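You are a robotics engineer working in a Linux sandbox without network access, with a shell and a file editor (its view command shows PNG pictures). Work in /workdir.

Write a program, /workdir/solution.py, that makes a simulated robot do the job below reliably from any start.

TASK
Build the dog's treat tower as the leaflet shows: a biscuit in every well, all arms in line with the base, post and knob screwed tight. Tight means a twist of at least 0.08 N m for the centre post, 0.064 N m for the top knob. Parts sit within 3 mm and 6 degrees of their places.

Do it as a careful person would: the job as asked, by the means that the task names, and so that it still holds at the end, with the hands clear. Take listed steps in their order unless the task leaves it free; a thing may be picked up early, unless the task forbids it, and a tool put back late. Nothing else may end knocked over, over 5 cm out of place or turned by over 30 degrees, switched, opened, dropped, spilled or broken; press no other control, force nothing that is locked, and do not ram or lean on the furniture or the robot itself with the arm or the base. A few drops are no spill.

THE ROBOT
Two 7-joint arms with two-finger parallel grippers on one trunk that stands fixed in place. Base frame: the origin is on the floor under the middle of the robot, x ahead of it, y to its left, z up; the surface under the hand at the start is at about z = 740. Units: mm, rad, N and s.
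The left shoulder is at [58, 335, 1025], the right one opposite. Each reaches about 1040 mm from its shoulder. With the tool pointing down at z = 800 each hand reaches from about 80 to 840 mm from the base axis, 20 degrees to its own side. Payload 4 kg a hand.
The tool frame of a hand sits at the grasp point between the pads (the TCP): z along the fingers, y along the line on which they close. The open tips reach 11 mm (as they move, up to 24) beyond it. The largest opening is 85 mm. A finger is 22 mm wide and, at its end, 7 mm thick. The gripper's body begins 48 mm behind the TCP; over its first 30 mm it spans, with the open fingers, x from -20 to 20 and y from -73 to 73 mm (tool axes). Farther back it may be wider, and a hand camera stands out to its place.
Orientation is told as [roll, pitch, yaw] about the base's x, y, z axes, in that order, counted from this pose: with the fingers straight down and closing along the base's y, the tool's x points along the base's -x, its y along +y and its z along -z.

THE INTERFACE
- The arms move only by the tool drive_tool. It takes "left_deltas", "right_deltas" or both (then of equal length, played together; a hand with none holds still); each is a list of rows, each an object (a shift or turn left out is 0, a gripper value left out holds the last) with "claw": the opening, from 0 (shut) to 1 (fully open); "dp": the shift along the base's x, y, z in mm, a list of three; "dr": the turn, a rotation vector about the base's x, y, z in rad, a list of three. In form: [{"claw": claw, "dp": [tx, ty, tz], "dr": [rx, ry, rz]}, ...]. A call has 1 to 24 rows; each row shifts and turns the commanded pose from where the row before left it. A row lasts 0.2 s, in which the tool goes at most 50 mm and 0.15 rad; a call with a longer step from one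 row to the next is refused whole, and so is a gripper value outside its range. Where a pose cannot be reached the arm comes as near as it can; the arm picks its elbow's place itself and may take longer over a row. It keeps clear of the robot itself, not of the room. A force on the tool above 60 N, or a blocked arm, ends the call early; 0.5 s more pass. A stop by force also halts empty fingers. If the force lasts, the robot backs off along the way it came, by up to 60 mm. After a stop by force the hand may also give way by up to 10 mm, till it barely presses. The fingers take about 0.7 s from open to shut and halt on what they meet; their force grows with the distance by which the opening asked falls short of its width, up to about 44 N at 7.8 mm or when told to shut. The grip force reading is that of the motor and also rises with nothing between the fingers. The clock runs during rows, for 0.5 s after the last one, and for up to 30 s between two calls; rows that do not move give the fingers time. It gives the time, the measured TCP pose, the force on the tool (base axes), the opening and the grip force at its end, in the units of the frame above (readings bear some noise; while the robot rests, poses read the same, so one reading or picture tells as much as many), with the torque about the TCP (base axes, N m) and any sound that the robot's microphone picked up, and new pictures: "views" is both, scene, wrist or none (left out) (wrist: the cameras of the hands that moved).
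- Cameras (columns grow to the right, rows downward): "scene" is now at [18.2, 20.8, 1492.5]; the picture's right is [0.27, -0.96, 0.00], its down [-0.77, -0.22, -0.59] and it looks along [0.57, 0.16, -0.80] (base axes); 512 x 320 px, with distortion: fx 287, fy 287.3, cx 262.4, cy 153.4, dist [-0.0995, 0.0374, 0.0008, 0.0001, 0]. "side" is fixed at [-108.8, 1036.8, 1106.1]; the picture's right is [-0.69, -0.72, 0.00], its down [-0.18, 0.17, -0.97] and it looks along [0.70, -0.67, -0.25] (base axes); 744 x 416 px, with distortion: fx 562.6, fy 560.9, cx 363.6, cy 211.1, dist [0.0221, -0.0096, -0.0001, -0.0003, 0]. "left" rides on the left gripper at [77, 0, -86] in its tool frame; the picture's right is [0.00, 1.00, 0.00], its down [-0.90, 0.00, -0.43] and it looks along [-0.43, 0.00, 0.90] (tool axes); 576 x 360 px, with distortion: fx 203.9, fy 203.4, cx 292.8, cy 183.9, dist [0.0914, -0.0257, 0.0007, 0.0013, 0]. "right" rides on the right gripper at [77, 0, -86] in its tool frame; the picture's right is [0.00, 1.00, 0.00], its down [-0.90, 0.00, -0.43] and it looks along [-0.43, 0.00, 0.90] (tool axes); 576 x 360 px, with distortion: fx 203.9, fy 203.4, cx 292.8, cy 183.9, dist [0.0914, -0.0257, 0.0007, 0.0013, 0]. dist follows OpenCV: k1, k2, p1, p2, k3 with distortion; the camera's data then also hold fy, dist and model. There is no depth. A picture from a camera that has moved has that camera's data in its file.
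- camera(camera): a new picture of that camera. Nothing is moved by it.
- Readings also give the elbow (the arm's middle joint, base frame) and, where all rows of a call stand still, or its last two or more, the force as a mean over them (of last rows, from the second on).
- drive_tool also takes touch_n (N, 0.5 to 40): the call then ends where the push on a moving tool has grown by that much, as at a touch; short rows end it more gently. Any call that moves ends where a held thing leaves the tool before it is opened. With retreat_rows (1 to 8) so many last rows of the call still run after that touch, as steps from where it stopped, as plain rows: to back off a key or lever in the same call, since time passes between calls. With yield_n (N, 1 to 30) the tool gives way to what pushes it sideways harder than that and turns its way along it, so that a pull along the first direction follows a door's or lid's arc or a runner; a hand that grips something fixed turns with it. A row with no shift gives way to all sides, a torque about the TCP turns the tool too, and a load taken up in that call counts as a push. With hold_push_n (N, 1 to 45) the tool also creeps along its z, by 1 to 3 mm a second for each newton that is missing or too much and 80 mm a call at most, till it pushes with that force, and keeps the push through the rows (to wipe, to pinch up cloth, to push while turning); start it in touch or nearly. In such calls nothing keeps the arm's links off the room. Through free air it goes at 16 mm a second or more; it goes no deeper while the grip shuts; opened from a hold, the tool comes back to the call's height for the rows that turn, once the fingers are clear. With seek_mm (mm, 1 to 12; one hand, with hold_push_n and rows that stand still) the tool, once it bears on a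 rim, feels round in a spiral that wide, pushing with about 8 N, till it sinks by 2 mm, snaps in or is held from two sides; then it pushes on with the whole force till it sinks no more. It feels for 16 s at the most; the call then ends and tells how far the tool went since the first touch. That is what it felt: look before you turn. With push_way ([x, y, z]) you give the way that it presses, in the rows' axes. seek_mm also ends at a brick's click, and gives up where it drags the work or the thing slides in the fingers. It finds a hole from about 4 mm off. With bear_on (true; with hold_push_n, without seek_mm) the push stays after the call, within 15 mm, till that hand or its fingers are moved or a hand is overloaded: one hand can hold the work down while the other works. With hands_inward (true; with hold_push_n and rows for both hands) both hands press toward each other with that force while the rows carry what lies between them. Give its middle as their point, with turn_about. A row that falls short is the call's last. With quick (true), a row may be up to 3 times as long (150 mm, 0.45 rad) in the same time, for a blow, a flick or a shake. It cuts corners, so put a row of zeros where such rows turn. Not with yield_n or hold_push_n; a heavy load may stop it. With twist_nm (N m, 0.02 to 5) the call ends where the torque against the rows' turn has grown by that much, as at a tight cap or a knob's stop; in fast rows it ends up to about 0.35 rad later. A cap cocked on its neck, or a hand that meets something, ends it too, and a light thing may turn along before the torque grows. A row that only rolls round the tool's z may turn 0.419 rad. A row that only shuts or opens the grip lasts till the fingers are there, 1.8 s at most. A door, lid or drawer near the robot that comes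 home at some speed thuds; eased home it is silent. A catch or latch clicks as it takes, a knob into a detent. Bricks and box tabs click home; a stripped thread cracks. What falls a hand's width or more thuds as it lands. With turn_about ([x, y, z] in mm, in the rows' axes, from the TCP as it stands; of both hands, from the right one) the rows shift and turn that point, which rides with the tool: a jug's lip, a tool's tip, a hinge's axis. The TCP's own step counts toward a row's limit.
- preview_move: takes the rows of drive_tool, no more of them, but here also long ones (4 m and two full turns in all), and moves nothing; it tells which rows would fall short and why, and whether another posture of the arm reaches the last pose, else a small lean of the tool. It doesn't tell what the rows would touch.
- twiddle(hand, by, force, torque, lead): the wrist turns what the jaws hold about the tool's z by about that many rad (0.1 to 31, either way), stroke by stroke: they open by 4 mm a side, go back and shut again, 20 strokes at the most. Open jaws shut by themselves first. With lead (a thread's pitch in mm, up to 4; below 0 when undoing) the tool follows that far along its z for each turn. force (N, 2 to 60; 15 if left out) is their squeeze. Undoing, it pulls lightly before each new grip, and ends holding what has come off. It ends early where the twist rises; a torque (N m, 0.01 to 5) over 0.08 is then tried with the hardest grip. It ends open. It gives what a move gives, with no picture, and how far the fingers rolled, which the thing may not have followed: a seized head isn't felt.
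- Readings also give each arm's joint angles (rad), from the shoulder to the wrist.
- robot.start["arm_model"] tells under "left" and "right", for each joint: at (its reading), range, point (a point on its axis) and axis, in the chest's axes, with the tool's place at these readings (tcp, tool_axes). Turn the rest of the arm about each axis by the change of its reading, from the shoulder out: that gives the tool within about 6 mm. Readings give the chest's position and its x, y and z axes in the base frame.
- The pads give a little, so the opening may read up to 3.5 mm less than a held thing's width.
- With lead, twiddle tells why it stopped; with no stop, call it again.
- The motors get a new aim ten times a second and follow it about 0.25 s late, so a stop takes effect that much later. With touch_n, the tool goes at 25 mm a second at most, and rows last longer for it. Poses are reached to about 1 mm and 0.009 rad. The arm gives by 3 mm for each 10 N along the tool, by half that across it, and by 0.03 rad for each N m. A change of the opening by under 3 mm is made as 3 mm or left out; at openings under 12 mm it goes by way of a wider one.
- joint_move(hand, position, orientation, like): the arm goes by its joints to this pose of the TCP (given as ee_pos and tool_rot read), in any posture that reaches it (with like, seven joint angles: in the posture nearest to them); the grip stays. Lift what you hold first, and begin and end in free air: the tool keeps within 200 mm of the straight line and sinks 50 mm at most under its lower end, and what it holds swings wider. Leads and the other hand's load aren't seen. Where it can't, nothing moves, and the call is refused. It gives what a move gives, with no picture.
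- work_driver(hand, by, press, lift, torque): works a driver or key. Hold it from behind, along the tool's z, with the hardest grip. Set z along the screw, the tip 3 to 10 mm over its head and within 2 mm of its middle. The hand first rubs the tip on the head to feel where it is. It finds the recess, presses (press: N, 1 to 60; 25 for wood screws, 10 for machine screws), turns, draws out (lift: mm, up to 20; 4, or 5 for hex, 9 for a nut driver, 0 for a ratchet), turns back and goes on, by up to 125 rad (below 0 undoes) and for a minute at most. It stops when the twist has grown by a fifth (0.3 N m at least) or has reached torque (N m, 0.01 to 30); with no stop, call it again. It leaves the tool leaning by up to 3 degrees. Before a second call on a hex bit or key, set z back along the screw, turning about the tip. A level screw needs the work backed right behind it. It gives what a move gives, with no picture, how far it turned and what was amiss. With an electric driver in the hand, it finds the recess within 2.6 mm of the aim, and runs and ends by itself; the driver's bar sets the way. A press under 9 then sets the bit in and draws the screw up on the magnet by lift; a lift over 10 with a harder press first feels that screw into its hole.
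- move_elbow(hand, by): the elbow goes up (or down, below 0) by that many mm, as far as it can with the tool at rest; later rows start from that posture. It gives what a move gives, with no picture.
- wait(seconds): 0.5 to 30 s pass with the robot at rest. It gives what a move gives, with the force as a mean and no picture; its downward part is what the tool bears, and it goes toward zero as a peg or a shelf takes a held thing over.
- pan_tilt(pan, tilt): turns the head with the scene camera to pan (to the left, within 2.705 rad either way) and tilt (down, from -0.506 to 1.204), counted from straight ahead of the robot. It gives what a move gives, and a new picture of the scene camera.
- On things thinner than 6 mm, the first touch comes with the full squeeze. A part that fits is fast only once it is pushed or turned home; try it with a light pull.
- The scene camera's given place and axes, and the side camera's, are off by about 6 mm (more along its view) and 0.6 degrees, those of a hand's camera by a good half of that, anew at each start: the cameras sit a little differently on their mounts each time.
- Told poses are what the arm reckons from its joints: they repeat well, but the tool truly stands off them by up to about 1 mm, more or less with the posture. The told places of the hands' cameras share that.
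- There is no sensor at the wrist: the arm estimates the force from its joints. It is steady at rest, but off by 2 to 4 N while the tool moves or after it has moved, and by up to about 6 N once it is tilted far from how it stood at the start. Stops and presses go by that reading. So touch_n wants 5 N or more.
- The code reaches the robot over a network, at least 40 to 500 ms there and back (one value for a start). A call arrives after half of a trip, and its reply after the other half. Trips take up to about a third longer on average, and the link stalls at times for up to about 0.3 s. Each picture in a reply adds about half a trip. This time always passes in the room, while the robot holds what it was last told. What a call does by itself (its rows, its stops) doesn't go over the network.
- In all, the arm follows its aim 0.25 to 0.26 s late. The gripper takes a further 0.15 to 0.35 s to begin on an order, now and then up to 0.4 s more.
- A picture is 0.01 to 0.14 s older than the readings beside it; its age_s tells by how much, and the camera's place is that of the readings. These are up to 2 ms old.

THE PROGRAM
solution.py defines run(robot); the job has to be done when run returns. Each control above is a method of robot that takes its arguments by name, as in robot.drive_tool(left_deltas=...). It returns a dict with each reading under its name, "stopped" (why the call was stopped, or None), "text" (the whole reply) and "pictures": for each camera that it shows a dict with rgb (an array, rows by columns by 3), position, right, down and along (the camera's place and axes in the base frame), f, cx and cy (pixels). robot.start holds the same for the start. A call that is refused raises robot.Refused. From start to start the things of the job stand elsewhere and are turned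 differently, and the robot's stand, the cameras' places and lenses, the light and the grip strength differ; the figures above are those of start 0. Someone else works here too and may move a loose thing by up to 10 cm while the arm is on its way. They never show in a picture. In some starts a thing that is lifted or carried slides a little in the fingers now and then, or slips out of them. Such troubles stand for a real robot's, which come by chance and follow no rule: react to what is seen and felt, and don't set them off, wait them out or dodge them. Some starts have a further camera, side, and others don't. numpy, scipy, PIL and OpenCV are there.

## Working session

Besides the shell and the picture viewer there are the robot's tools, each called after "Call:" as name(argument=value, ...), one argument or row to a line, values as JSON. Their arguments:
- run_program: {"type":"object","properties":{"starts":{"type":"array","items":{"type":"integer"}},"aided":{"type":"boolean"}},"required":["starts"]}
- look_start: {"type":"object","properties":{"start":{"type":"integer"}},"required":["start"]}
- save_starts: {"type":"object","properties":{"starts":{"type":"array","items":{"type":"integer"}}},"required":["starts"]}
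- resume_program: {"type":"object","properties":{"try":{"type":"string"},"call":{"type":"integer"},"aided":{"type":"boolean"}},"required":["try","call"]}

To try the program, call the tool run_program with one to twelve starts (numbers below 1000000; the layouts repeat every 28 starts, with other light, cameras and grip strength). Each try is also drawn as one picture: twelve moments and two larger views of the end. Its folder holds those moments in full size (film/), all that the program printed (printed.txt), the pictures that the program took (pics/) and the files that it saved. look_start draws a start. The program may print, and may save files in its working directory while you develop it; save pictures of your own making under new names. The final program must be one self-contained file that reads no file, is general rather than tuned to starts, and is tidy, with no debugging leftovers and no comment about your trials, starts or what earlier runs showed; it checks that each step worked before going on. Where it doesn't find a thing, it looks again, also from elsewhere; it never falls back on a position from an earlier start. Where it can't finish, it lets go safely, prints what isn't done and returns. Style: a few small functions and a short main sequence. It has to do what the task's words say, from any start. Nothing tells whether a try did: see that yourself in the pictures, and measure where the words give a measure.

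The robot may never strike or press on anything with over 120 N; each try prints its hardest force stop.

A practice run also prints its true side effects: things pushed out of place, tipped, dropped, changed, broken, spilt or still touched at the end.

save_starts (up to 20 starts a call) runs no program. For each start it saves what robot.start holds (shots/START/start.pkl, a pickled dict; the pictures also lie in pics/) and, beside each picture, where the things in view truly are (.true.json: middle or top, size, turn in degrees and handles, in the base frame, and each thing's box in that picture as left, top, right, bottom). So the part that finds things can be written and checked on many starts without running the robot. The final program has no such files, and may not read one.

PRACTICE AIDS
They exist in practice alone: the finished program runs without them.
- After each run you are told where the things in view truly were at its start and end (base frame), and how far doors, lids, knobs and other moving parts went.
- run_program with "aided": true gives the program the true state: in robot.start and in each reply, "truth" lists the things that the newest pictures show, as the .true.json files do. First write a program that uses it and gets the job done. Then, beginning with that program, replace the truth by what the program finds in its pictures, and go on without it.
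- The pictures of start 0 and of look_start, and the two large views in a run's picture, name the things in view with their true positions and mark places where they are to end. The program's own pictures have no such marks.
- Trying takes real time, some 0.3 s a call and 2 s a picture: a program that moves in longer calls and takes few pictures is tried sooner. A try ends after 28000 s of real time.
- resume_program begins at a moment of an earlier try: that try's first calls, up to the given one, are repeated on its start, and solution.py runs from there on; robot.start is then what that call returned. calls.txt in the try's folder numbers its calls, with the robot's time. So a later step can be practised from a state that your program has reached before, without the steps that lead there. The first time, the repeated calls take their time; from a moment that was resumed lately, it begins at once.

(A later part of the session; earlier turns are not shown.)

```bash
cd /workdir && python3 - <<'E'
import cv2,glob,numpy as np
for s in (200,206):
    im=cv2.imread(f'runs/037_start{s}/film.png'); print(im.shape)
    f=sorted(glob.glob(f'runs/037_start{s}/film/*'))[-1]; print(f,cv2.imread(f).shape)
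E
for s in 200 201 202 203 204 205 206 207 208 209 210 211; do echo == $s; tail -5 runs/037_start$s/printed.txt; done
```

```text
(1000, 1280, 3)
runs/037_start200/film/11_984s.png (400, 640, 3)
(1000, 1280, 3)
runs/037_start206/film/11_1010s.png (400, 640, 3)
== 200
putting on the biscuit: the biscuit is not where it was
The tower is built.
== 201
putting on the biscuit: the biscuit is not where it was
The tower is built.
== 202
measuring the base: the pictures of the base do not agree
The tower is built.
== 203
putting on the spacer ring: the spacer ring is not where it was
The tower is built.
== 204
The tower is built.
== 205
The tower is built.
== 206
putting on the green cover: the green cover has left the fingers
The tower is built.
== 207
putting on the biscuit: the biscuit is not where it was
The tower is built.
== 208
putting on the biscuit: the biscuit is not where it was
The tower is built.
== 209
The tower is built.
== 210
putting on the biscuit: the biscuit is not where it was
The tower is built.
== 211
The tower is built.
```

View /workdir/runs/037_start206/film.png

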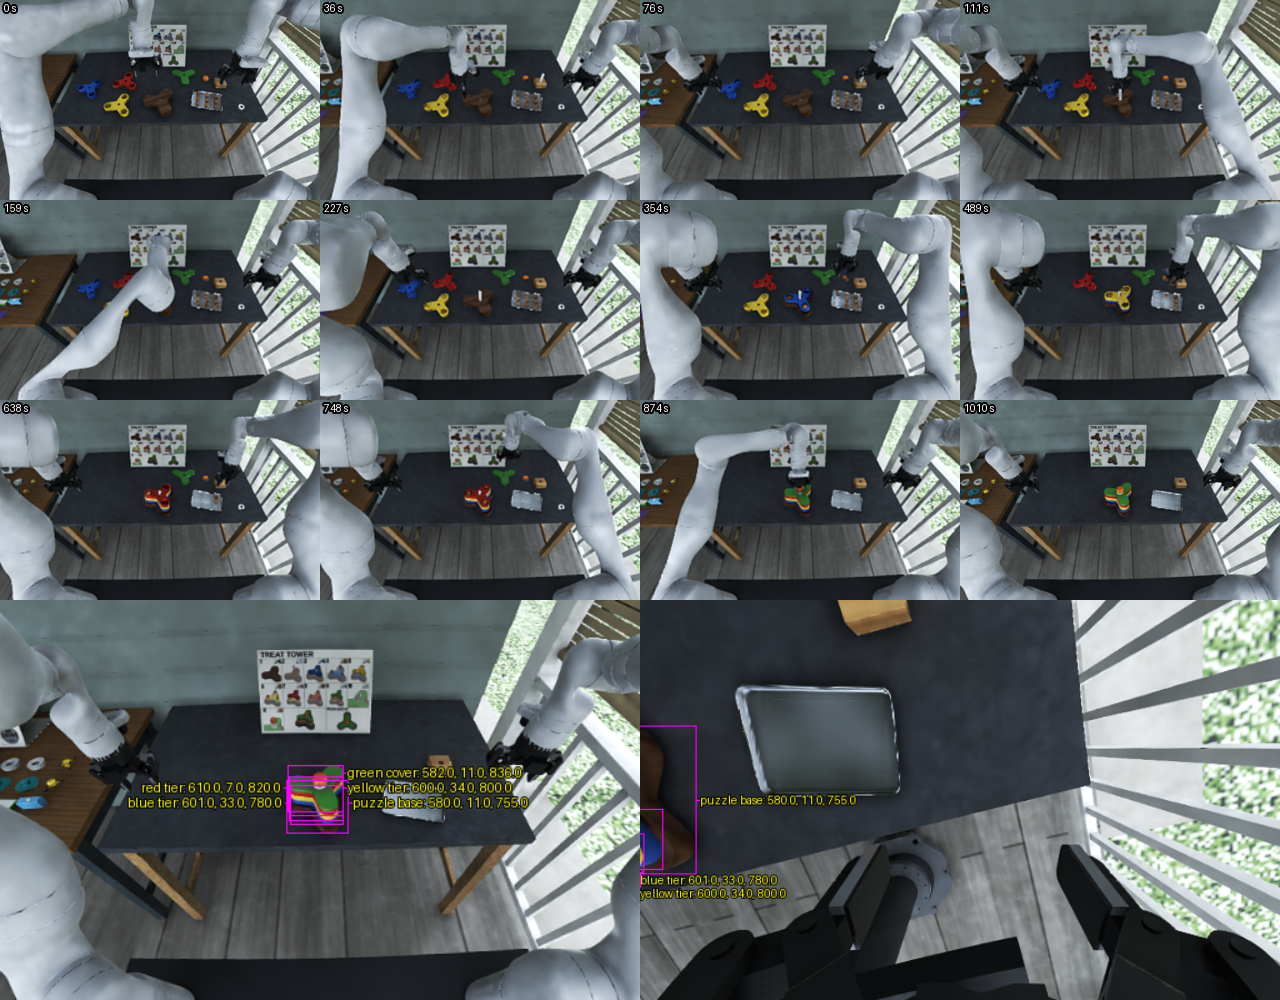

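```bash
cd /workdir && python3 - <<'E'
import cv2,glob,numpy as np
ims=[];z=[]
for s in range(200,212):
    f=sorted(glob.glob(f'runs/037_start{s}/film/*'))[-1]
    im=cv2.imread(f)
    a=cv2.convertScaleAbs(cv2.resize(im[30:280,40:640],None,fx=0.8,fy=0.8,interpolation=cv2.INTER_AREA),alpha=1.3)
    cv2.putText(a,str(s),(4,16),0,.55,(0,255,255),2); ims.append(a)
    hsv=cv2.cvtColor(im,cv2.COLOR_BGR2HSV)
    m=((hsv[...,0]>45)&(hsv[...,0]<80)&(hsv[...,1]>100)&(hsv[...,2]>40)).astype(np.uint8)
    m[:140]=0; m[270:]=0; m[:,:200]=0; m[:,460:]=0
    n,l,st,c=cv2.connectedComponentsWithStats(cv2.morphologyEx(m,cv2.MORPH_CLOSE,np.ones((5,5),np.uint8)))
    k=1+st[1:,4].argmax(); x,y=map(int,c[k])
    b=cv2.convertScaleAbs(cv2.resize(im[y-38:y+52,x-50:x+50],None,fx=3.6,fy=3.6,interpolation=cv2.INTER_CUBIC),alpha=1.4)
    cv2.putText(b,str(s),(4,16),0,.55,(0,255,255),2); z.append(b)
cv2.imwrite('dev/end_all.png',np.vstack([np.hstack(ims[i:i+3]) for i in range(0,12,3)]))
cv2.imwrite('dev/end_zoom.png',np.vstack([np.hstack(z[i:i+4]) for i in range(0,12,4)]))
E
```

```text
(no output)
```

View /workdir/dev/end_all.png

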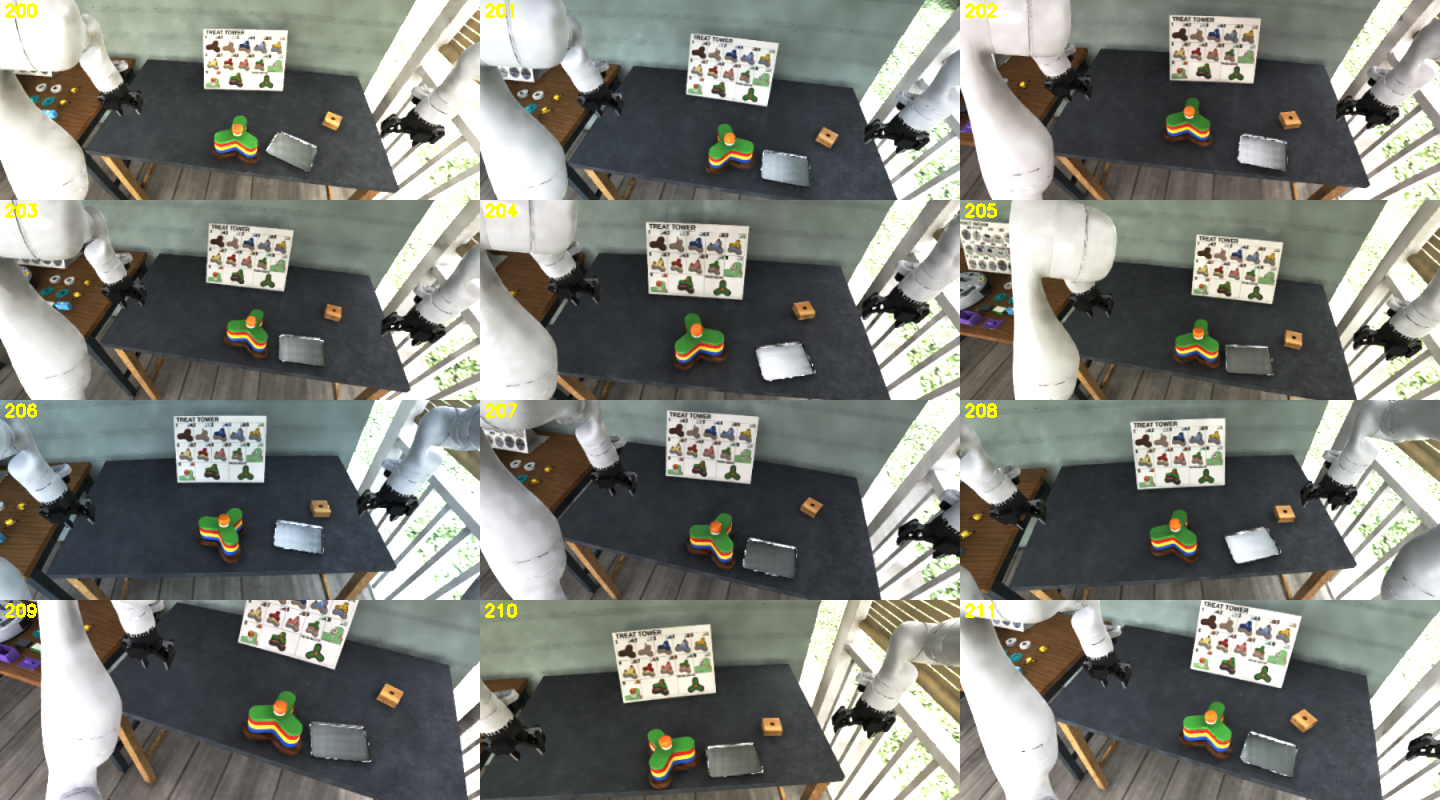

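View /workdir/dev/end_zoom.png

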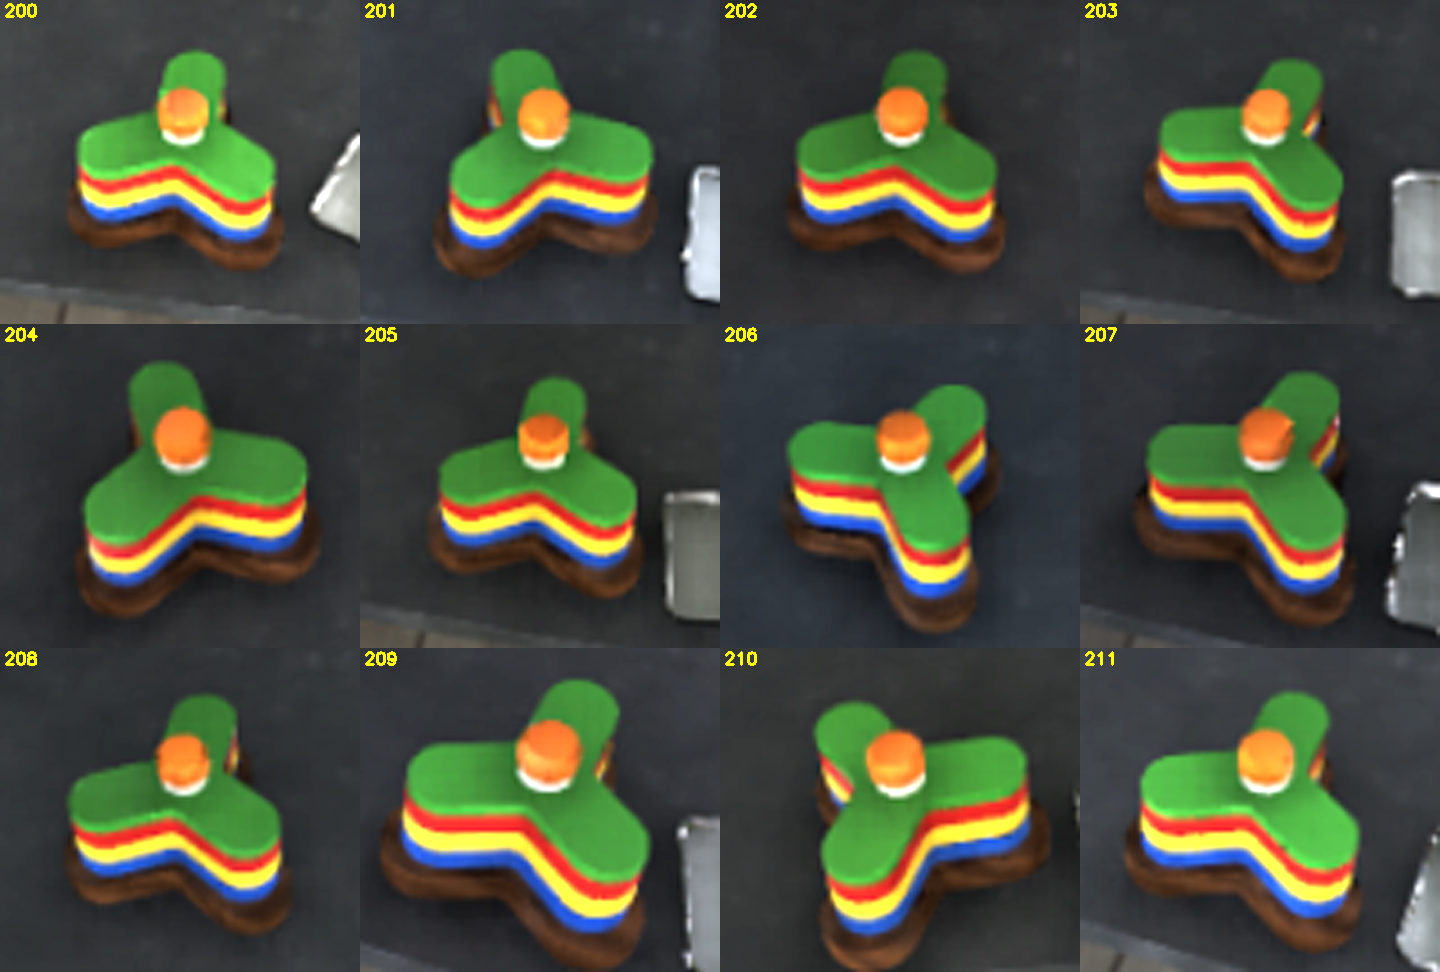

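```bash
cd /workdir && sed -n 420,1092p solution.py | head -360
```

```text
    def span(self, place, yaw, tilt, above=0.0):
        """How far the wrist is from the shoulder, or from a point above it."""
        return np.linalg.norm(transform(tool_pose(place, yaw, tilt), -WRIST * UP) - self.shoulder - UP * above)

    def reaches(self, place, yaw, tilt):
        return FOLD < self.span(place, yaw, tilt) < STRETCH and abs(yaw - self.outward(place)) < ROLL + 0.1

    def within_reach(self, place, yaw, tilt):
        """The place, shifted toward the shoulder or away from it till the hand gets there
        with the upper arm leaning forward, which keeps the shoulder from turning over."""
        places = (place + unit(self.outward(place)) * shift for shift in sorted(range(-200, 400, 5), key=abs))
        leaning = (each for each in places if self.span(each, yaw, tilt, UPPER_ARM) > FOREARM + 25)
        return next((each for each in leaning if self.reaches(each, yaw, tilt)), place)

    def least_tilt(self, place, yaw):
        return next((tilt for tilt in np.arange(0, 0.6, 0.05) if self.reaches(place, yaw, tilt)), 0.6)

    def drive(self, rows, **options):
        """Plays the rows; tells whether something stopped them."""
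        for first in range(0, len(rows), 24):
            self.readings.update(self.robot.drive_tool(**{f"{self.name}_deltas": rows[first:first + 24]}, **options))
            if self.readings["stopped"]:
                break
        if self.load and ("left the tool" in str(self.readings["stopped"])
                          or self.reading("grip_width") < self.load.width - (2.2 if self.load is BISCUIT else 7)):
            name, self.load = self.load.name, None
            raise Failed(f"the {name} has left the fingers")
        return bool(self.readings["stopped"])

    def rows_to(self, place, yaw, tilt, step):
        shift, turn = place - self.place, np.array([yaw - self.yaw, tilt - self.tilt])
        count = int(np.ceil(max(1, np.linalg.norm(shift) / step, np.linalg.norm(turn) / 0.135)))
        poses = [self.pose] + [tool_pose(place, *([yaw, tilt] - turn * k / count)) for k in range(count - 1, -1, -1)]
        turns = [Rotation.from_matrix(b[:3, :3] @ a[:3, :3].T) for a, b in zip(poses, poses[1:])]
        return [{"dp": (shift / count).tolist(), "dr": each.as_rotvec().tolist()} for each in turns]

    def go(self, place, yaw=None, tilt=None, within=4.0, step=45):
        """A straight move through free air, corrected until it is within so many mm."""
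        yaw, tilt = self.yaw if yaw is None else yaw, self.tilt if tilt is None else tilt
        for _ in range(3):
            self.drive(self.rows_to(place, yaw, tilt, step))
            if gap(self.place, place) < within and abs(self.place[2] - place[2]) < max(within, 1.5):
                return
        if np.linalg.norm(self.place - place) > max(within, 5):
            self.stuck = True
            raise Failed(f"the {self.name} hand does not get to {np.round(place)}")

    def lower(self, depth, step=5.0):
        """Goes straight down; tells whether it touched something on the way."""
        count = int(np.ceil(depth / step))
        return self.drive([{"dp": [0, 0, -depth / count]}] * count, touch_n=8)

    def rise(self):
        if self.place[2] < TRAVEL - 5:
            self.go(self.within_reach(at_height(self.place, TRAVEL), self.yaw, self.tilt), within=20)

    def park(self):
        place = self.shoulder + [440, 110 * self.side, -45]
        self.rise()
        self.drive(self.rows_to(place, self.outward(place), 0.2, 45))

    def unwind(self):
        """Brings the arm back to its usual posture, on its own side where it has room."""
        self.park()
        self.stuck = False
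        here = {"position": self.reading("ee_pos").tolist(), "orientation": self.reading("tool_rot").tolist()}
        with suppress(self.robot.Refused):
            self.readings.update(self.robot.joint_move(hand=self.name, like=USUAL_POSTURE, **here))

    def travel(self, place, yaw, tilt, within=4.0):
        """Goes up, across and down to the place."""
        if self.wound and not self.load:
            self.unwind()
        self.rise()
        if place[2] < TRAVEL:
            self.go(self.within_reach(at_height(place, TRAVEL), yaw, tilt), yaw, tilt)
        self.go(place, yaw, tilt, within)

    def grip(self, opening):
        self.drive([{"claw": opening / 85}])

    def release(self, opening):
        self.load = None
        self.grip(opening)

    def look(self):
        picture = self.robot.camera(camera=self.name)["pictures"][self.name]
        view = View(picture, self.reading("grip_width"), self.mount_error, self.table_colour)
        self.table_colour = view.table_colour
        self.offset = place_of(view.tool) - self.reading("ee_pos")
        return view

    def look_at(self, point, height=TRAVEL + 10, turn=0.0):
        """A picture with the tool at this height, pointing at the point."""
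        yaw = self.outward(point) + turn
        for tilt in np.arange(0.35, 0.9, 0.05):
            place = at_height(point + unit(yaw) * (height - point[2]) * np.tan(tilt), height)
            if self.span(place, yaw, tilt) < STRETCH:
                break
        self.travel(self.within_reach(place, yaw, tilt), yaw, tilt)
        return self.look()


# ---------------------------------------------------------------- finding and taking

SURVEY = [(620, 290, 0.0), (780, 300, 0.0), (500, 330, 0.0), (620, 0, 0.0), (640, 560, 0.0), (620, 250, 1.2),
          (620, 250, -1.2)]         # x, y toward the arm's own side, and turn of the hand


class Tower:
    """The base's pose and what has been put on it."""

    def __init__(self):
        self.pose, self.layers, self.has_post = level_pose([620, 60, TABLE]), [(BASE, 0.0)], False

    @property
    def top(self):
        part, z = self.layers[-1]
        return TABLE + z + part.height

    def point(self, z, arm=0, radius=0.0):
        return at_height(place_of(self.pose) + unit(yaw_of(self.pose) + arm * THIRD) * radius, z)

    def parts(self):
        """The parts as they look in the base's frame."""
        bare_post = POST._replace(shape=shaft(min(self.top - POST_HOME, 88)))
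        layers = self.layers + [(bare_post, POST_HOME - TABLE)] * self.has_post
        return [part._replace(shape=[piece + UP * z for piece in part.shape]) for part, z in layers]

    def obstacles(self):
        """Points on its tops."""
        points = []
        for part, z in self.layers + [(POST, POST_HOME - TABLE)] * self.has_post:
            grid = table_grid(place_of(self.pose), 112, 4.0, TABLE + z + part.height)
            points.append(grid[rim_distance(part, grid - place_of(self.pose), yaw_of(self.pose)) < 2])
        return np.vstack(points)


def loose_parts(view, part, tower, centre, half):
    """Poses of such parts on the table or, fallen, on the tower."""
    floor, axis = TABLE + 4 * (part is BISCUIT or part is POST), tower.point(0)
    if not tower.has_post:
        return spot(view, part, centre, half, floor)
    if part.arm:
        return spot(view, part, centre, half, floor) or spot(view, part, axis, 160, tower.top)
    wells = [rings((21, 0), centre=tower.point(tower.top, well, BLUE.arm)) for well in range(3)]
    fallen = [pose for pose in spot(view.without(wells, np.eye(4)), part, axis, 110, tower.top)
              if rim_distance(BLUE, place_of(pose) - axis, yaw_of(tower.pose)) < 0]
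    outline = [piece for layer in tower.parts() for piece in layer.shape]
    return fallen or spot(view.without(outline, tower.pose), part, centre, half, floor)


def find(arm, part, tower, hint=None):
    """A close picture of a loose part and the poses of all such parts in it."""
    def hints():
        if hint is not None:
            yield at_height(hint, TABLE)
        for x, y, turn in SURVEY:
            point = np.array([x, y * arm.side, TABLE])
            yield from map(place_of, loose_parts(arm.look_at(point, 1030, turn), part, tower, point, 440)[:2])

    arm.grip(85)
    for point in hints():
        view = arm.look_at(point, point[2] + (230 if part.arm or part is POST else 190))
        poses = loose_parts(view, part, tower, point, 240)
        if poses:
            return view, poses
    raise Failed(f"no {part.name} is to be seen")


def calibrate(arm, tower):
    """Finds the base, and how the camera sits on the hand, by turning and shifting the hand over it."""
    view, poses = find(arm, BASE, Tower(), place_of(tower.pose))
    centre, views = at_height(place_of(poses[0]), TRAVEL + 15), [view]
    centre = arm.within_reach(centre, arm.outward(centre), 0)
    for turn, drop, back in ((0.8, 0, 90), (2.35, 0, 0), (0.8, 110, 0), (-2.35, 110, 0), (-0.8, 0, 0), (-0.8, 50, 90)):
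        yaw = arm.outward(centre) + turn
        arm.go(centre + unit(yaw) * back - UP * drop, yaw, 0, within=1.5)
        views.append(arm.look())
    found = fit(views, [BASE], poses[0], (8, 8, 0.5, 0, 0, 0.1), (3, 3, 4, 0.006, 0.006, 0.006))
    if found.share < 0.8:
        raise Failed("the pictures of the base do not agree")
    arm.mount_error = arm.mount_error @ found.mount
    tower.pose = level_pose(at_height(place_of(found.pose), TABLE), yaw_of(found.pose))


def grasp_place(part, pose, yaw, tilt):
    """Where the TCP goes to take the part; a plate is taken by its arm that points along yaw."""
    tip = finger_reach(part.width)
    way = tool_pose(np.zeros(3), yaw, tilt)[:3, 2]
    if part is POST:
        return place_of(pose) + UP * 70 - way * 5
    spare = {BASE.name: 10, BISCUIT.name: 3, KNOB.name: 5}.get(part.name, 2)
    pads = place_of(pose) + (unit(yaw) + UP * slope(pose, yaw)) * {0: 0, BLUE.arm: 41, BASE.arm: 56}[part.arm]
    return at_height(pads - way * (tip - 8 - 5 * tilt), pads[2] + spare + tip * np.cos(tilt) + 11 * abs(np.sin(tilt)))


def open_width(part):
    return min(85, part.width + (16 if part is BISCUIT else 22))


def clearance(place, yaw, tilt, opening, obstacles):
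    """The least room between the hand and obstacles, given as points on their tops."""
    hand, room = transform(tool_pose(place, yaw, tilt), hand_points(opening)), 99.0
    for top in np.unique(obstacles[:, 2]):
        low = hand[hand[:, 2] < top + 6, :2]
        if len(low):
            room = min(room, cKDTree(obstacles[obstacles[:, 2] == top, :2]).query(low)[0].min())
    return room


def obstacles_round(view, part, pose, others, tower):
    """What the hand has to miss when it takes this part: known bodies, and what is not bare table."""
    centre = place_of(pose)
    known = np.vstack([tower.obstacles()] + [rings((13, 13), centre=place_of(other)) for other in others])
    own = [rings((54, -4), (54, 102))] if part is POST else [piece * [1.12, 1.12, 1] for piece in part.shape]
    return [points[points[:, 2] > centre[2] + 1] for points in (known, clutter(view.without(own, pose), centre, 160))]


def plan_grasp(arm, part, pose, obstacles, least_tilt=0.0):
    """The cost, yaw and tilt of the grasp that has room to spare and is as upright as may be."""
    centre, options = place_of(pose), []
    turns = yaw_of(pose) + THIRD * np.arange(3) if part.arm else arm.outward(centre) + np.arange(-1.6, 1.7, 0.2)
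    for yaw in (arm.nearest_yaw(centre, turn) for turn in turns):
        for tilt in np.arange(0.35 - slope(pose, yaw) if part.arm else 0.6 if part is RING else least_tilt, 0.9, 0.05):
            place = grasp_place(part, pose, yaw, tilt)
            if arm.reaches(place, yaw, tilt) and arm.reaches(at_height(place, TRAVEL), yaw, tilt):
                room = sum(weight * min(clearance(place, yaw, tilt, open_width(part), points), 12)
                           for weight, points in zip((0.3, 0.1), obstacles))
                blocked = sum(gap(place, where) < 10 and abs(yaw - how) < 0.5 for where, how in arm.blocked)
                awkward = tilt + 0.1 * abs(yaw - arm.outward(centre)) + 3 * abs(slope(pose, yaw + np.pi / 2))
                options.append((awkward + 2 * blocked - room, yaw, tilt))
                break
    if not options:
        raise Failed(f"the {part.name} is out of reach")
    return min(options)


def close_on(arm, view, part, pose, yaw, tilt):
    """Goes over the part that the view showed, looks whether it is still there, goes down and shuts the fingers."""
    pose = pose @ level_pose(np.zeros(3), yaw - yaw_of(pose))
    arm.grip(open_width(part))
    arm.travel(grasp_place(part, pose, yaw, tilt) + UP * (60 if part is POST else 40), yaw, tilt)
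    found = fit_loose([view, arm.look()], part, pose)
    if found.share < 0.45 or gap(place_of(found.pose), place_of(pose)) > 8:
        raise Failed(f"the {part.name} is not where it was")
    yaw = arm.nearest_yaw(place_of(pose), yaw_of(found.pose))
    place = grasp_place(part, found.pose, yaw, tilt)
    arm.go(place + UP * (50 if part is POST else 28), yaw, tilt, within=0.7)
    if arm.lower(arm.place[2] - place[2]) and arm.place[2] > place[2] + 2:
        arm.blocked.append((place, yaw))
        raise Failed(f"the fingers met something above the {part.name}")
    arm.grip(part.width - 3.5 if part is BISCUIT else 0)
    if not -(2.2 if part is BISCUIT else 5) < arm.reading("grip_width") - part.width < 3:
        raise Failed(f"the fingers have not got the {part.name}")
    square = tool_pose(np.zeros(3), 0, arm.tilt + slope(found.pose, yaw))[:3, :3].T
    arm.hold = frame(square, place_of(np.linalg.inv(arm.pose) @ found.pose) * [1, 0, 1])
    arm.load, arm.origin = part, (arm.place, yaw, tilt)


def put_back(arm):
    """Sets the load down where it was taken."""
    place, yaw, tilt = arm.origin
    arm.travel(place + UP * 40, yaw, tilt, within=0.7)
    arm.lower(40)
    arm.release(open_width(arm.load))


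def take(arm, part, tower, hints, least_tilt=0.0):
    """Finds such a part and lifts it. Of several, the one nearest to the tower is taken first."""
    view, poses = find(arm, part, tower, hints.get(part.name))
    if part is not BISCUIT:
        poses = poses[:1]
    plans = []
    for pose in sorted(poses, key=lambda pose: gap(place_of(pose), place_of(tower.pose)))[:3]:
        obstacles = obstacles_round(view, part, pose, [other for other in poses if other is not pose], tower)
        cost, yaw, tilt = plan_grasp(arm, part, pose, obstacles, least_tilt)
        plans.append((cost + 0.1 * len(plans), yaw, tilt, pose))
    _, yaw, tilt, pose = min(plans, key=lambda plan: plan[0])
    hints[part.name] = np.mean([place_of(pose) for pose in poses], axis=0)
    close_on(arm, view, part, pose, yaw, tilt)
    arm.go(arm.place + UP * 35, step=15)
    arm.rise()


def plan_slide(arms, pose, blocked):
    """A free straight way for the base to a roomy place that both hands reach upright: its shift and turn."""
    centre, tree = place_of(pose), cKDTree(blocked[:, :2])
    spine = np.array([unit(k * THIRD) * r for k in range(3) for r in np.linspace(0, BASE.arm, 5)])

    def cost(shift, turn):
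        poses = [level_pose(centre + shift * t, yaw_of(pose) + turn * t) for t in np.linspace(0.1, 1, 10)]
        room = tree.query([transform(each, spine)[:, :2] for each in poses])[0].min(axis=1) - BASE.width / 2
        if shift.any() and (room.min() < 10 or centre[0] + shift[0] < 490):
            return np.inf
        far = max(gap(centre + shift, arm.shoulder) for arm in arms)
        effort = 0.1 * np.linalg.norm(shift) + 15 * abs(turn)
        return max(far - 645, 0) + 2 * max(far - 695, 0) + effort - 1.5 * min(room[-1], 40)

    moves = [(np.array([x, y, 0.0]), turn) for x in range(-280, 1, 20) for y in range(-160, 161, 20)
             for turn in ((-0.5, -0.25, 0, 0.25, 0.5) if x or y else (0,))]
    return min(moves, key=lambda move: cost(*move))


def set_up_base(arms, tower):
    """Finds the base and, if it stands too far off, slides it nearer."""
    arm = arms[0]
    calibrate(arm, tower)
    centre = place_of(tower.pose)
    if max(gap(centre, each.shoulder) for each in arms) < 665:
        return
    view = arm.look_at(centre - [110, 0, 0], 1040)
    grid = table_grid(centre, 400, 5.0, TABLE + 10)
    blocked = grid[view.plan(view.mask("table"), grid) < 0.75]
    blocked = blocked[rim_distance(BASE, blocked - centre, yaw_of(tower.pose)) > 16]
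    move = plan_slide(arms, tower.pose, blocked)
    if move[0].any():
        _, yaw, tilt = plan_grasp(arm, BASE, tower.pose, [blocked + UP * 20])
        close_on(arm, view, BASE, tower.pose, yaw, tilt)
        goal = level_pose(place_of(arm.pose @ arm.hold) + move[0], arm.yaw + move[1])
        arm.go(place_for(arm, place_of(goal), arm.yaw + move[1], tilt), arm.yaw + move[1], tilt, step=10)
        tower.pose = level_pose(at_height(place_of(arm.pose @ arm.hold), TABLE), yaw_of(arm.pose @ arm.hold))
        arm.release(85)


# ---------------------------------------------------------------- building

POST_HOME = TABLE + 22          # height of the post's lower end when it is screwed home
POST_TIP = POST_HOME + POST.height
CATCH = 3.0                     # a threaded part sinks by this much when it has found its place
TIGHT = 0.1                     # N m, with a margin over what the post and the knob need

# Shifts that feel round a spot in two rings.
SPIRAL = [(0, 0)] + [unit(k * np.pi / (3 * ring))[:2] * 1.5 * ring for ring in (1, 2) for k in range(6 * ring)]

# A threaded part, the heights of its underside where its thread begins and ends, the angle
# by which it is run down, and the TCP's height above its underside for screwing.
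Thread = namedtuple("Thread", "part entry home angle grip")
POST_THREAD = Thread(POST, TABLE + BASE.height, POST_HOME, 8 * np.pi + 0.3, 72)
KNOB_THREAD = Thread(KNOB, POST_TIP, POST_TIP - 12, 12 * np.pi - 0.1, 27)


def place_for(arm, point, yaw, tilt):
    """Where the TCP goes to have the load's origin at the point."""
    return point - transform(tool_pose(np.zeros(3), yaw, tilt), place_of(arm.hold))


def levelling_tilt(arm):
    return np.arctan2(arm.hold[0, 2], -arm.hold[2, 2])


def check_load(arm, view, sag=3.0):
    """Sees how the load sits in the fingers now, and hides it in the picture. Its height may be off by sag."""
    spread = (4, 1, 2, 0.004, 0.06, 0.02) if arm.load.arm else (1.7, 0.7, sag, 0, 0, 0)
    found = fit([view], [arm.load], view.tool @ arm.hold, spread)
    if arm.load.arm and found.share < 0.8:
        found = fit([view], [arm.load], found.pose, ASKEW)
    if found.share > 0.35:
        arm.hold = np.linalg.inv(view.tool) @ found.pose
```

```bash
cd /workdir && sed -n 780,1092p solution.py
```

```text
    view.hide(arm.load.shape, view.tool @ arm.hold)


def check_tower(view, tower):
    """Brings the tower's pose up to date, also if it has moved; tells by how much it has turned."""
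    top, z = next((part, z) for part, z in reversed(tower.layers) if part.arm)
    guesses = [tower.pose] + [pose for _, pose in search(view, top, place_of(tower.pose), 240, TABLE + z)[:1]]
    found = max((fit([view], tower.parts(), level_pose(at_height(place_of(pose), TABLE), yaw_of(pose)), FLAT)
                 for pose in guesses), key=lambda each: each.points)
    turn = wrap(yaw_of(found.pose) - yaw_of(tower.pose), THIRD)
    if found.points < 35:
        raise Failed("the tower is not to be seen")
    tower.pose = level_pose(place_of(found.pose), yaw_of(tower.pose) + turn)
    return turn


def bring(arm, tower, yaw):
    """Carries the load up to the tower and looks at both."""
    tilt = levelling_tilt(arm)
    place = at_height(place_for(arm, tower.point(0), yaw, tilt) + unit(yaw) * (45 + 100 * min(tilt, 0.4)), TRAVEL)
    arm.travel(arm.within_reach(place, yaw, tilt), yaw, tilt)
    view = arm.look()
    check_load(arm, view)
    check_tower(view, tower)


def hover(arm, point, yaw, within=0.6):
    """Holds the load level, with its origin at the point and turned to yaw."""
    tilt = levelling_tilt(arm)
    yaw -= yaw_of(tool_pose(np.zeros(3), 0, tilt) @ arm.hold)
    place = place_for(arm, point, yaw, tilt)
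    move = arm.travel if gap(place, arm.place) > 20 else arm.go
    move(place, yaw, tilt, within)


def sight_post(arm, tower, yaw):
    """Looks through the load's hole at the post's shoulder. Returns where that is."""
    shoulder = tower.point(POST_HOME + 90)
    ray = transform(tool_pose(np.zeros(3), yaw, levelling_tilt(arm)), place_of(arm.hold) - MOUNT)
    hover(arm, shoulder + ray * 55 / ray[2], yaw, within=1.5)
    view = arm.look()
    check_load(arm, view)
    hole = [view.silhouette([rings((8, z))], view.tool @ arm.hold) for z in (0, arm.load.height)]
    view.free = np.maximum(view.free, hole[0] * hole[1])
    found = fit([view], [SHOULDER], level_pose(shoulder), (2, 2, 0, 0, 0, 0))
    return place_of(found.pose) if found.share > 0.5 else shoulder


def load_height(arm):
    return place_of(arm.pose @ arm.hold)[2]


def rub(arm):
    """Rubs the load lightly round on what it rests on; tells whether it has dropped."""
    rest = arm.place[2]
    for step in np.diff([(0, 0, 0)] + [(*shift, -2) for shift in SPIRAL], axis=0):
        arm.drive([{"dp": step.tolist()}])
        if arm.place[2] < rest - 1.3:
            return True
    return False


def thread_on(arm, part, tower):
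    """Lowers a plate or the ring over the post onto the top layer."""
    def heading():
        return arm.nearest_yaw(tower.point(0), yaw_of(tower.pose), THIRD) if part.arm else arm.outward(tower.point(0))

    def goes_down():
        arm.lower(load_height(arm) - tower.top + 2)
        return load_height(arm) < tower.top + (8 if part.arm else 5.5)

    bring(arm, tower, heading())
    for _ in range(3):
        hover(arm, sight_post(arm, tower, heading()) + UP * 10, heading())
        if goes_down() or rub(arm) and goes_down():
            arm.release(open_width(part) - 6)
            return
        arm.go(arm.place + UP * (POST_TIP + 8 - load_height(arm)), step=15)
    raise Failed(f"the {part.name} does not go over the post")


def straighten(arm, tower, part):
    """Turns the uppermost plate on the post, which may be this part, into line with the base."""
    def layer(plate, z):
        starts = (level_pose(tower.point(z), yaw_of(tower.pose) + turn) for turn in np.arange(-1, 1.1, 0.2))
        fits = (fit([view], [plate], start, (2, 2, 0, 0, 0, 0.1)) for start in starts)
        return max(fits, key=lambda each: each.points)

    arm.grip(85)
    view = arm.look_at(tower.point(tower.top), tower.top + 170)
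    check_tower(view, tower)
    base, found = layer(BASE, TABLE), layer(part, tower.top)
    if found.share < 0.7:
        part = tower.layers[-1][0]
        found = layer(part, tower.top - part.height)
    skew = wrap(yaw_of(found.pose) - yaw_of(base.pose), THIRD)
    if base.points > 35 and found.share > 0.7 and abs(skew) > 0.05:
        tower.pose = level_pose(tower.point(TABLE), yaw_of(base.pose))
        _, yaw, tilt = plan_grasp(arm, part, found.pose, [])
        close_on(arm, view, part, found.pose, yaw, tilt)
        for turn in np.linspace(0, skew, 2 + int(abs(skew) / 0.15))[1:]:
            hover(arm, tower.point(place_of(found.pose)[2] + 2), yaw - turn)
        arm.release(open_width(part) - 6)


def gauge_load(arm, point, yaw):
    """Touches this point with the load's underside, which tells how far the load has slid in the fingers."""
    hover(arm, point + UP * 18, yaw, within=2)
    if not arm.lower(27, step=3):
        raise Failed(f"nothing bears the {arm.load.name}")
    arm.hold = arm.hold @ level_pose(UP * (point[2] - load_height(arm)))
    arm.go(arm.place + UP * 6)
    check_load(arm, arm.look(), sag=0)


def start_thread(arm, tower, entry):
    """Feels for the place where the load sinks into its thread, which begins at this height."""
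    yaw = arm.outward(tower.point(0))
    bring(arm, tower, yaw)
    gauge_load(arm, tower.point(entry) + unit(yaw + np.pi / 2) * 11, yaw)
    rests = [entry]
    for shift in SPIRAL:
        rim = max(rests[-3:])
        hover(arm, tower.point(rim + 4) + [*shift, 0], yaw)
        arm.lower(12, step=3)
        rests.append(load_height(arm))
        if CATCH - 1 < rim - rests[-1] < CATCH + 3:
            arm.release(open_width(arm.load))
            return
        arm.go(arm.place + UP * (rim + 4 - rests[-1]))
    raise Failed(f"the {arm.load.name} does not find its thread")


def well_yaw(arm, tower, well):
    """The yaw that has the fingers close across the well's arm."""
    return arm.nearest_yaw(tower.point(0, well, BLUE.arm), yaw_of(tower.pose) + well * THIRD, np.pi)


def fill_well(arm, tower, well):
    """Lowers the biscuit into the well as far as the fingers can go, and lets go."""
    bring(arm, tower, well_yaw(arm, tower, well))
    hover(arm, tower.point(tower.top + 16, well, BLUE.arm), well_yaw(arm, tower, well), within=4)
    check_load(arm, arm.look())
    hover(arm, tower.point(tower.top + 8, well, BLUE.arm), well_yaw(arm, tower, well))
    depth = arm.place[2] - finger_reach(BISCUIT.width) * np.cos(arm.tilt) - 11 * abs(np.sin(arm.tilt)) - tower.top - 1.5
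    goal = arm.place[2] - depth
    if arm.lower(depth, step=4) and arm.place[2] > goal + 2.5:
        raise Failed("the biscuit does not enter the well")
    arm.release(BISCUIT.width + 8)


def take_hold(arm, tower, thread, z, turn):
    """Shuts the fingers on the part, whose underside is at z, with the hand turned back by the angle."""
    axis = tower.point(z + thread.grip)
    start = arm.outward(axis) + turn
    count = int(np.ceil(abs(start - arm.yaw) / 0.4))
    if count > 2:
        arm.drive([{"dr": [0, 0, (start - arm.yaw) / count]}] * count)
    arm.go(axis, start, 0, within=0.8)
    arm.grip(0)
    if not -5 < arm.reading("grip_width") - thread.part.width < 3:
        raise Failed(f"the fingers have not got the {thread.part.name}")


def is_tight(arm, tower, thread):
    """Turns the part on in small steps, till the whole tower turns along or the pads slip on
    the post. It is tight if the wrist then bears more than the twist that is asked."""
    check_tower(arm.look(), tower)
    take_hold(arm, tower, thread, thread.home, 0.3)
    check_tower(arm.look(), tower)
    followed = 0.0
    for _ in range(8):
        arm.drive([{"dr": [0, 0, -0.04]}] * 2)
        followed -= check_tower(arm.look(), tower)
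        if followed > 0.025:
            break
    twist = arm.reading("wrist_torque")[2]
    arm.grip(thread.part.width + 15)
    twist -= arm.reading("wrist_torque")[2]
    return twist > TIGHT and (followed > 0.025 or thread.part is POST)


def screw_tight(arm, tower, thread, strokes):
    """Runs the part down with the strokes that are left, and tightens it."""
    lead = (thread.entry - CATCH - thread.home) / thread.angle
    arm.grip(open_width(thread.part))
    arm.travel(tower.point(thread.entry + thread.grip + 52), arm.outward(tower.point(0)) + ROLL * bool(strokes), 0)
    check_tower(arm.look(), tower)
    while strokes:
        take_hold(arm, tower, thread, thread.home + sum(strokes) * lead, strokes[0] / 2)
        count = int(np.ceil(strokes[0] / 0.4))
        step = strokes.pop(0) / count
        arm.drive([{"dp": [0, 0, -2.5]}] + [{"dr": [0, 0, -step], "dp": [0, 0, -lead * step]}] * count)
        arm.grip(thread.part.width + 15)
    if not any(is_tight(arm, tower, thread) for _ in range(5)):
        raise Failed(f"the {thread.part.name} does not come tight")


def is_at(arm, tower, part, z, well=None):
    """Looks, if need be from two sides, whether the part sits at this height on the tower's axis
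    or in the given well. The axis is looked at from aside, which shows the lower layers too."""
    def goal():
        return level_pose(tower.point(z) if well is None else tower.point(z, well, BLUE.arm), yaw_of(tower.pose))

    aside, tolerance, share = (1.5 * (tower.top - TABLE), 3, 0.7) if well is None else (0, 8.5, 0.5)
    visible = POST._replace(shape=shaft(12)) if part is POST else part
    arm.grip(85)
    for turn in (0, 0.9 * arm.side):
        aim = place_of(goal()) + unit(arm.outward(tower.point(0)) + turn - arm.side * np.pi / 2) * aside
        view = arm.look_at(at_height(aim, tower.top), tower.top + 170, turn)
        check_tower(view.without(part.shape, goal()) if part.arm else view, tower)
        found = fit([view], [visible], goal(), (5, 5, 0, 0, 0, 0.1 * bool(part.arm)))
        miss = np.linalg.inv(goal()) @ found.pose
        if found.share > share and np.linalg.norm(place_of(miss)) < tolerance and abs(yaw_of(miss)) < 0.09:
            return True
    return False


# ---------------------------------------------------------------- the job

class Job:
    def __init__(self, robot):
        readings = dict(robot.start)
        self.left, self.right = self.arms = [Arm(robot, name, readings) for name in ("left", "right")]
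        self.troubles = (Failed, robot.Refused)
        self.tower, self.hints, self.busy = Tower(), {}, self.right

    def attempt(self, arm, what, step, tries=6):
        """Runs the step with the other arm parked, again after a trouble, until it tells that it is done."""
        if self.busy is not arm:
            self.busy.park()
            self.busy = arm
        for _ in range(tries):
            try:
                if step() is not False:
                    return
            except self.troubles as trouble:
                print(f"{what}: {trouble}")
                if not arm.load:
                    arm.grip(min(85, arm.reading("grip_width") + 15))
                elif arm.wound:
                    put_back(arm)
                arm.rise()
        raise Failed(what)

    def add(self, arm, part, put, z, well=None, least_tilt=0.0):
        """Takes such a part and puts it on, until it is seen in its place."""
        tried = False

        def step():
            nonlocal tried
            if tried and not arm.load:
                self.hints[part.name] = arm.place
                if part.arm:
                    straighten(arm, self.tower, part)
                if is_at(arm, self.tower, part, z, well):
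                    return True
            tried = True
            if not arm.load:
                take(arm, part, self.tower, self.hints, least_tilt)
            put()
            return is_at(arm, self.tower, part, z, well)

        self.attempt(arm, f"putting on the {part.name}", step)

    def set_up(self):
        self.attempt(self.left, "setting up the base", lambda: set_up_base(self.arms, self.tower))
        self.attempt(self.right, "measuring the base", lambda: calibrate(self.right, self.tower))

    def screw_on(self, thread):
        arm, tower, part = self.right, self.tower, thread.part
        tilt = arm.least_tilt(tower.point(TRAVEL), arm.outward(tower.point(0)))
        self.add(arm, part, lambda: start_thread(arm, tower, thread.entry), thread.entry - CATCH, least_tilt=tilt)
        tower.has_post = True
        nearer = min(self.arms, key=lambda each: gap(each.shoulder, tower.point(0)))
        strokes = list(np.diff([*np.arange(0, thread.angle, 2 * ROLL), thread.angle]))
        self.attempt(nearer, f"tightening the {part.name}", lambda: screw_tight(nearer, tower, thread, strokes), 3)

    def stack(self, arm, part):
        self.add(arm, part, lambda: thread_on(arm, part, self.tower), self.tower.top)
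        self.tower.layers.append((part, self.tower.top - TABLE))

    def fill(self, well):
        arm, tower = self.right, self.tower
        tilt = arm.least_tilt(tower.point(tower.top + 50, well, BLUE.arm), well_yaw(arm, tower, well))
        self.add(arm, BISCUIT, lambda: fill_well(arm, tower, well), tower.top - 15, well, tilt)

    def leave(self):
        """Takes the working hand away, empty."""
        try:
            if self.busy.load:
                put_back(self.busy)
            self.busy.park()
        except self.troubles as trouble:
            print(f"taking the hand away: {trouble}")


def run(robot):
    job = Job(robot)
    try:
        job.set_up()
        job.screw_on(POST_THREAD)
        for tier in (BLUE, YELLOW, RED):
            job.stack(job.left, tier)
            for well in range(3):
                job.fill(well)
        job.stack(job.right, COVER)
        job.stack(job.right, RING)
        job.screw_on(KNOB_THREAD)
        print("The tower is built.")
    except job.troubles as trouble:
        print(f"Not done: {trouble}, and the steps after it.")
    job.leave()
```

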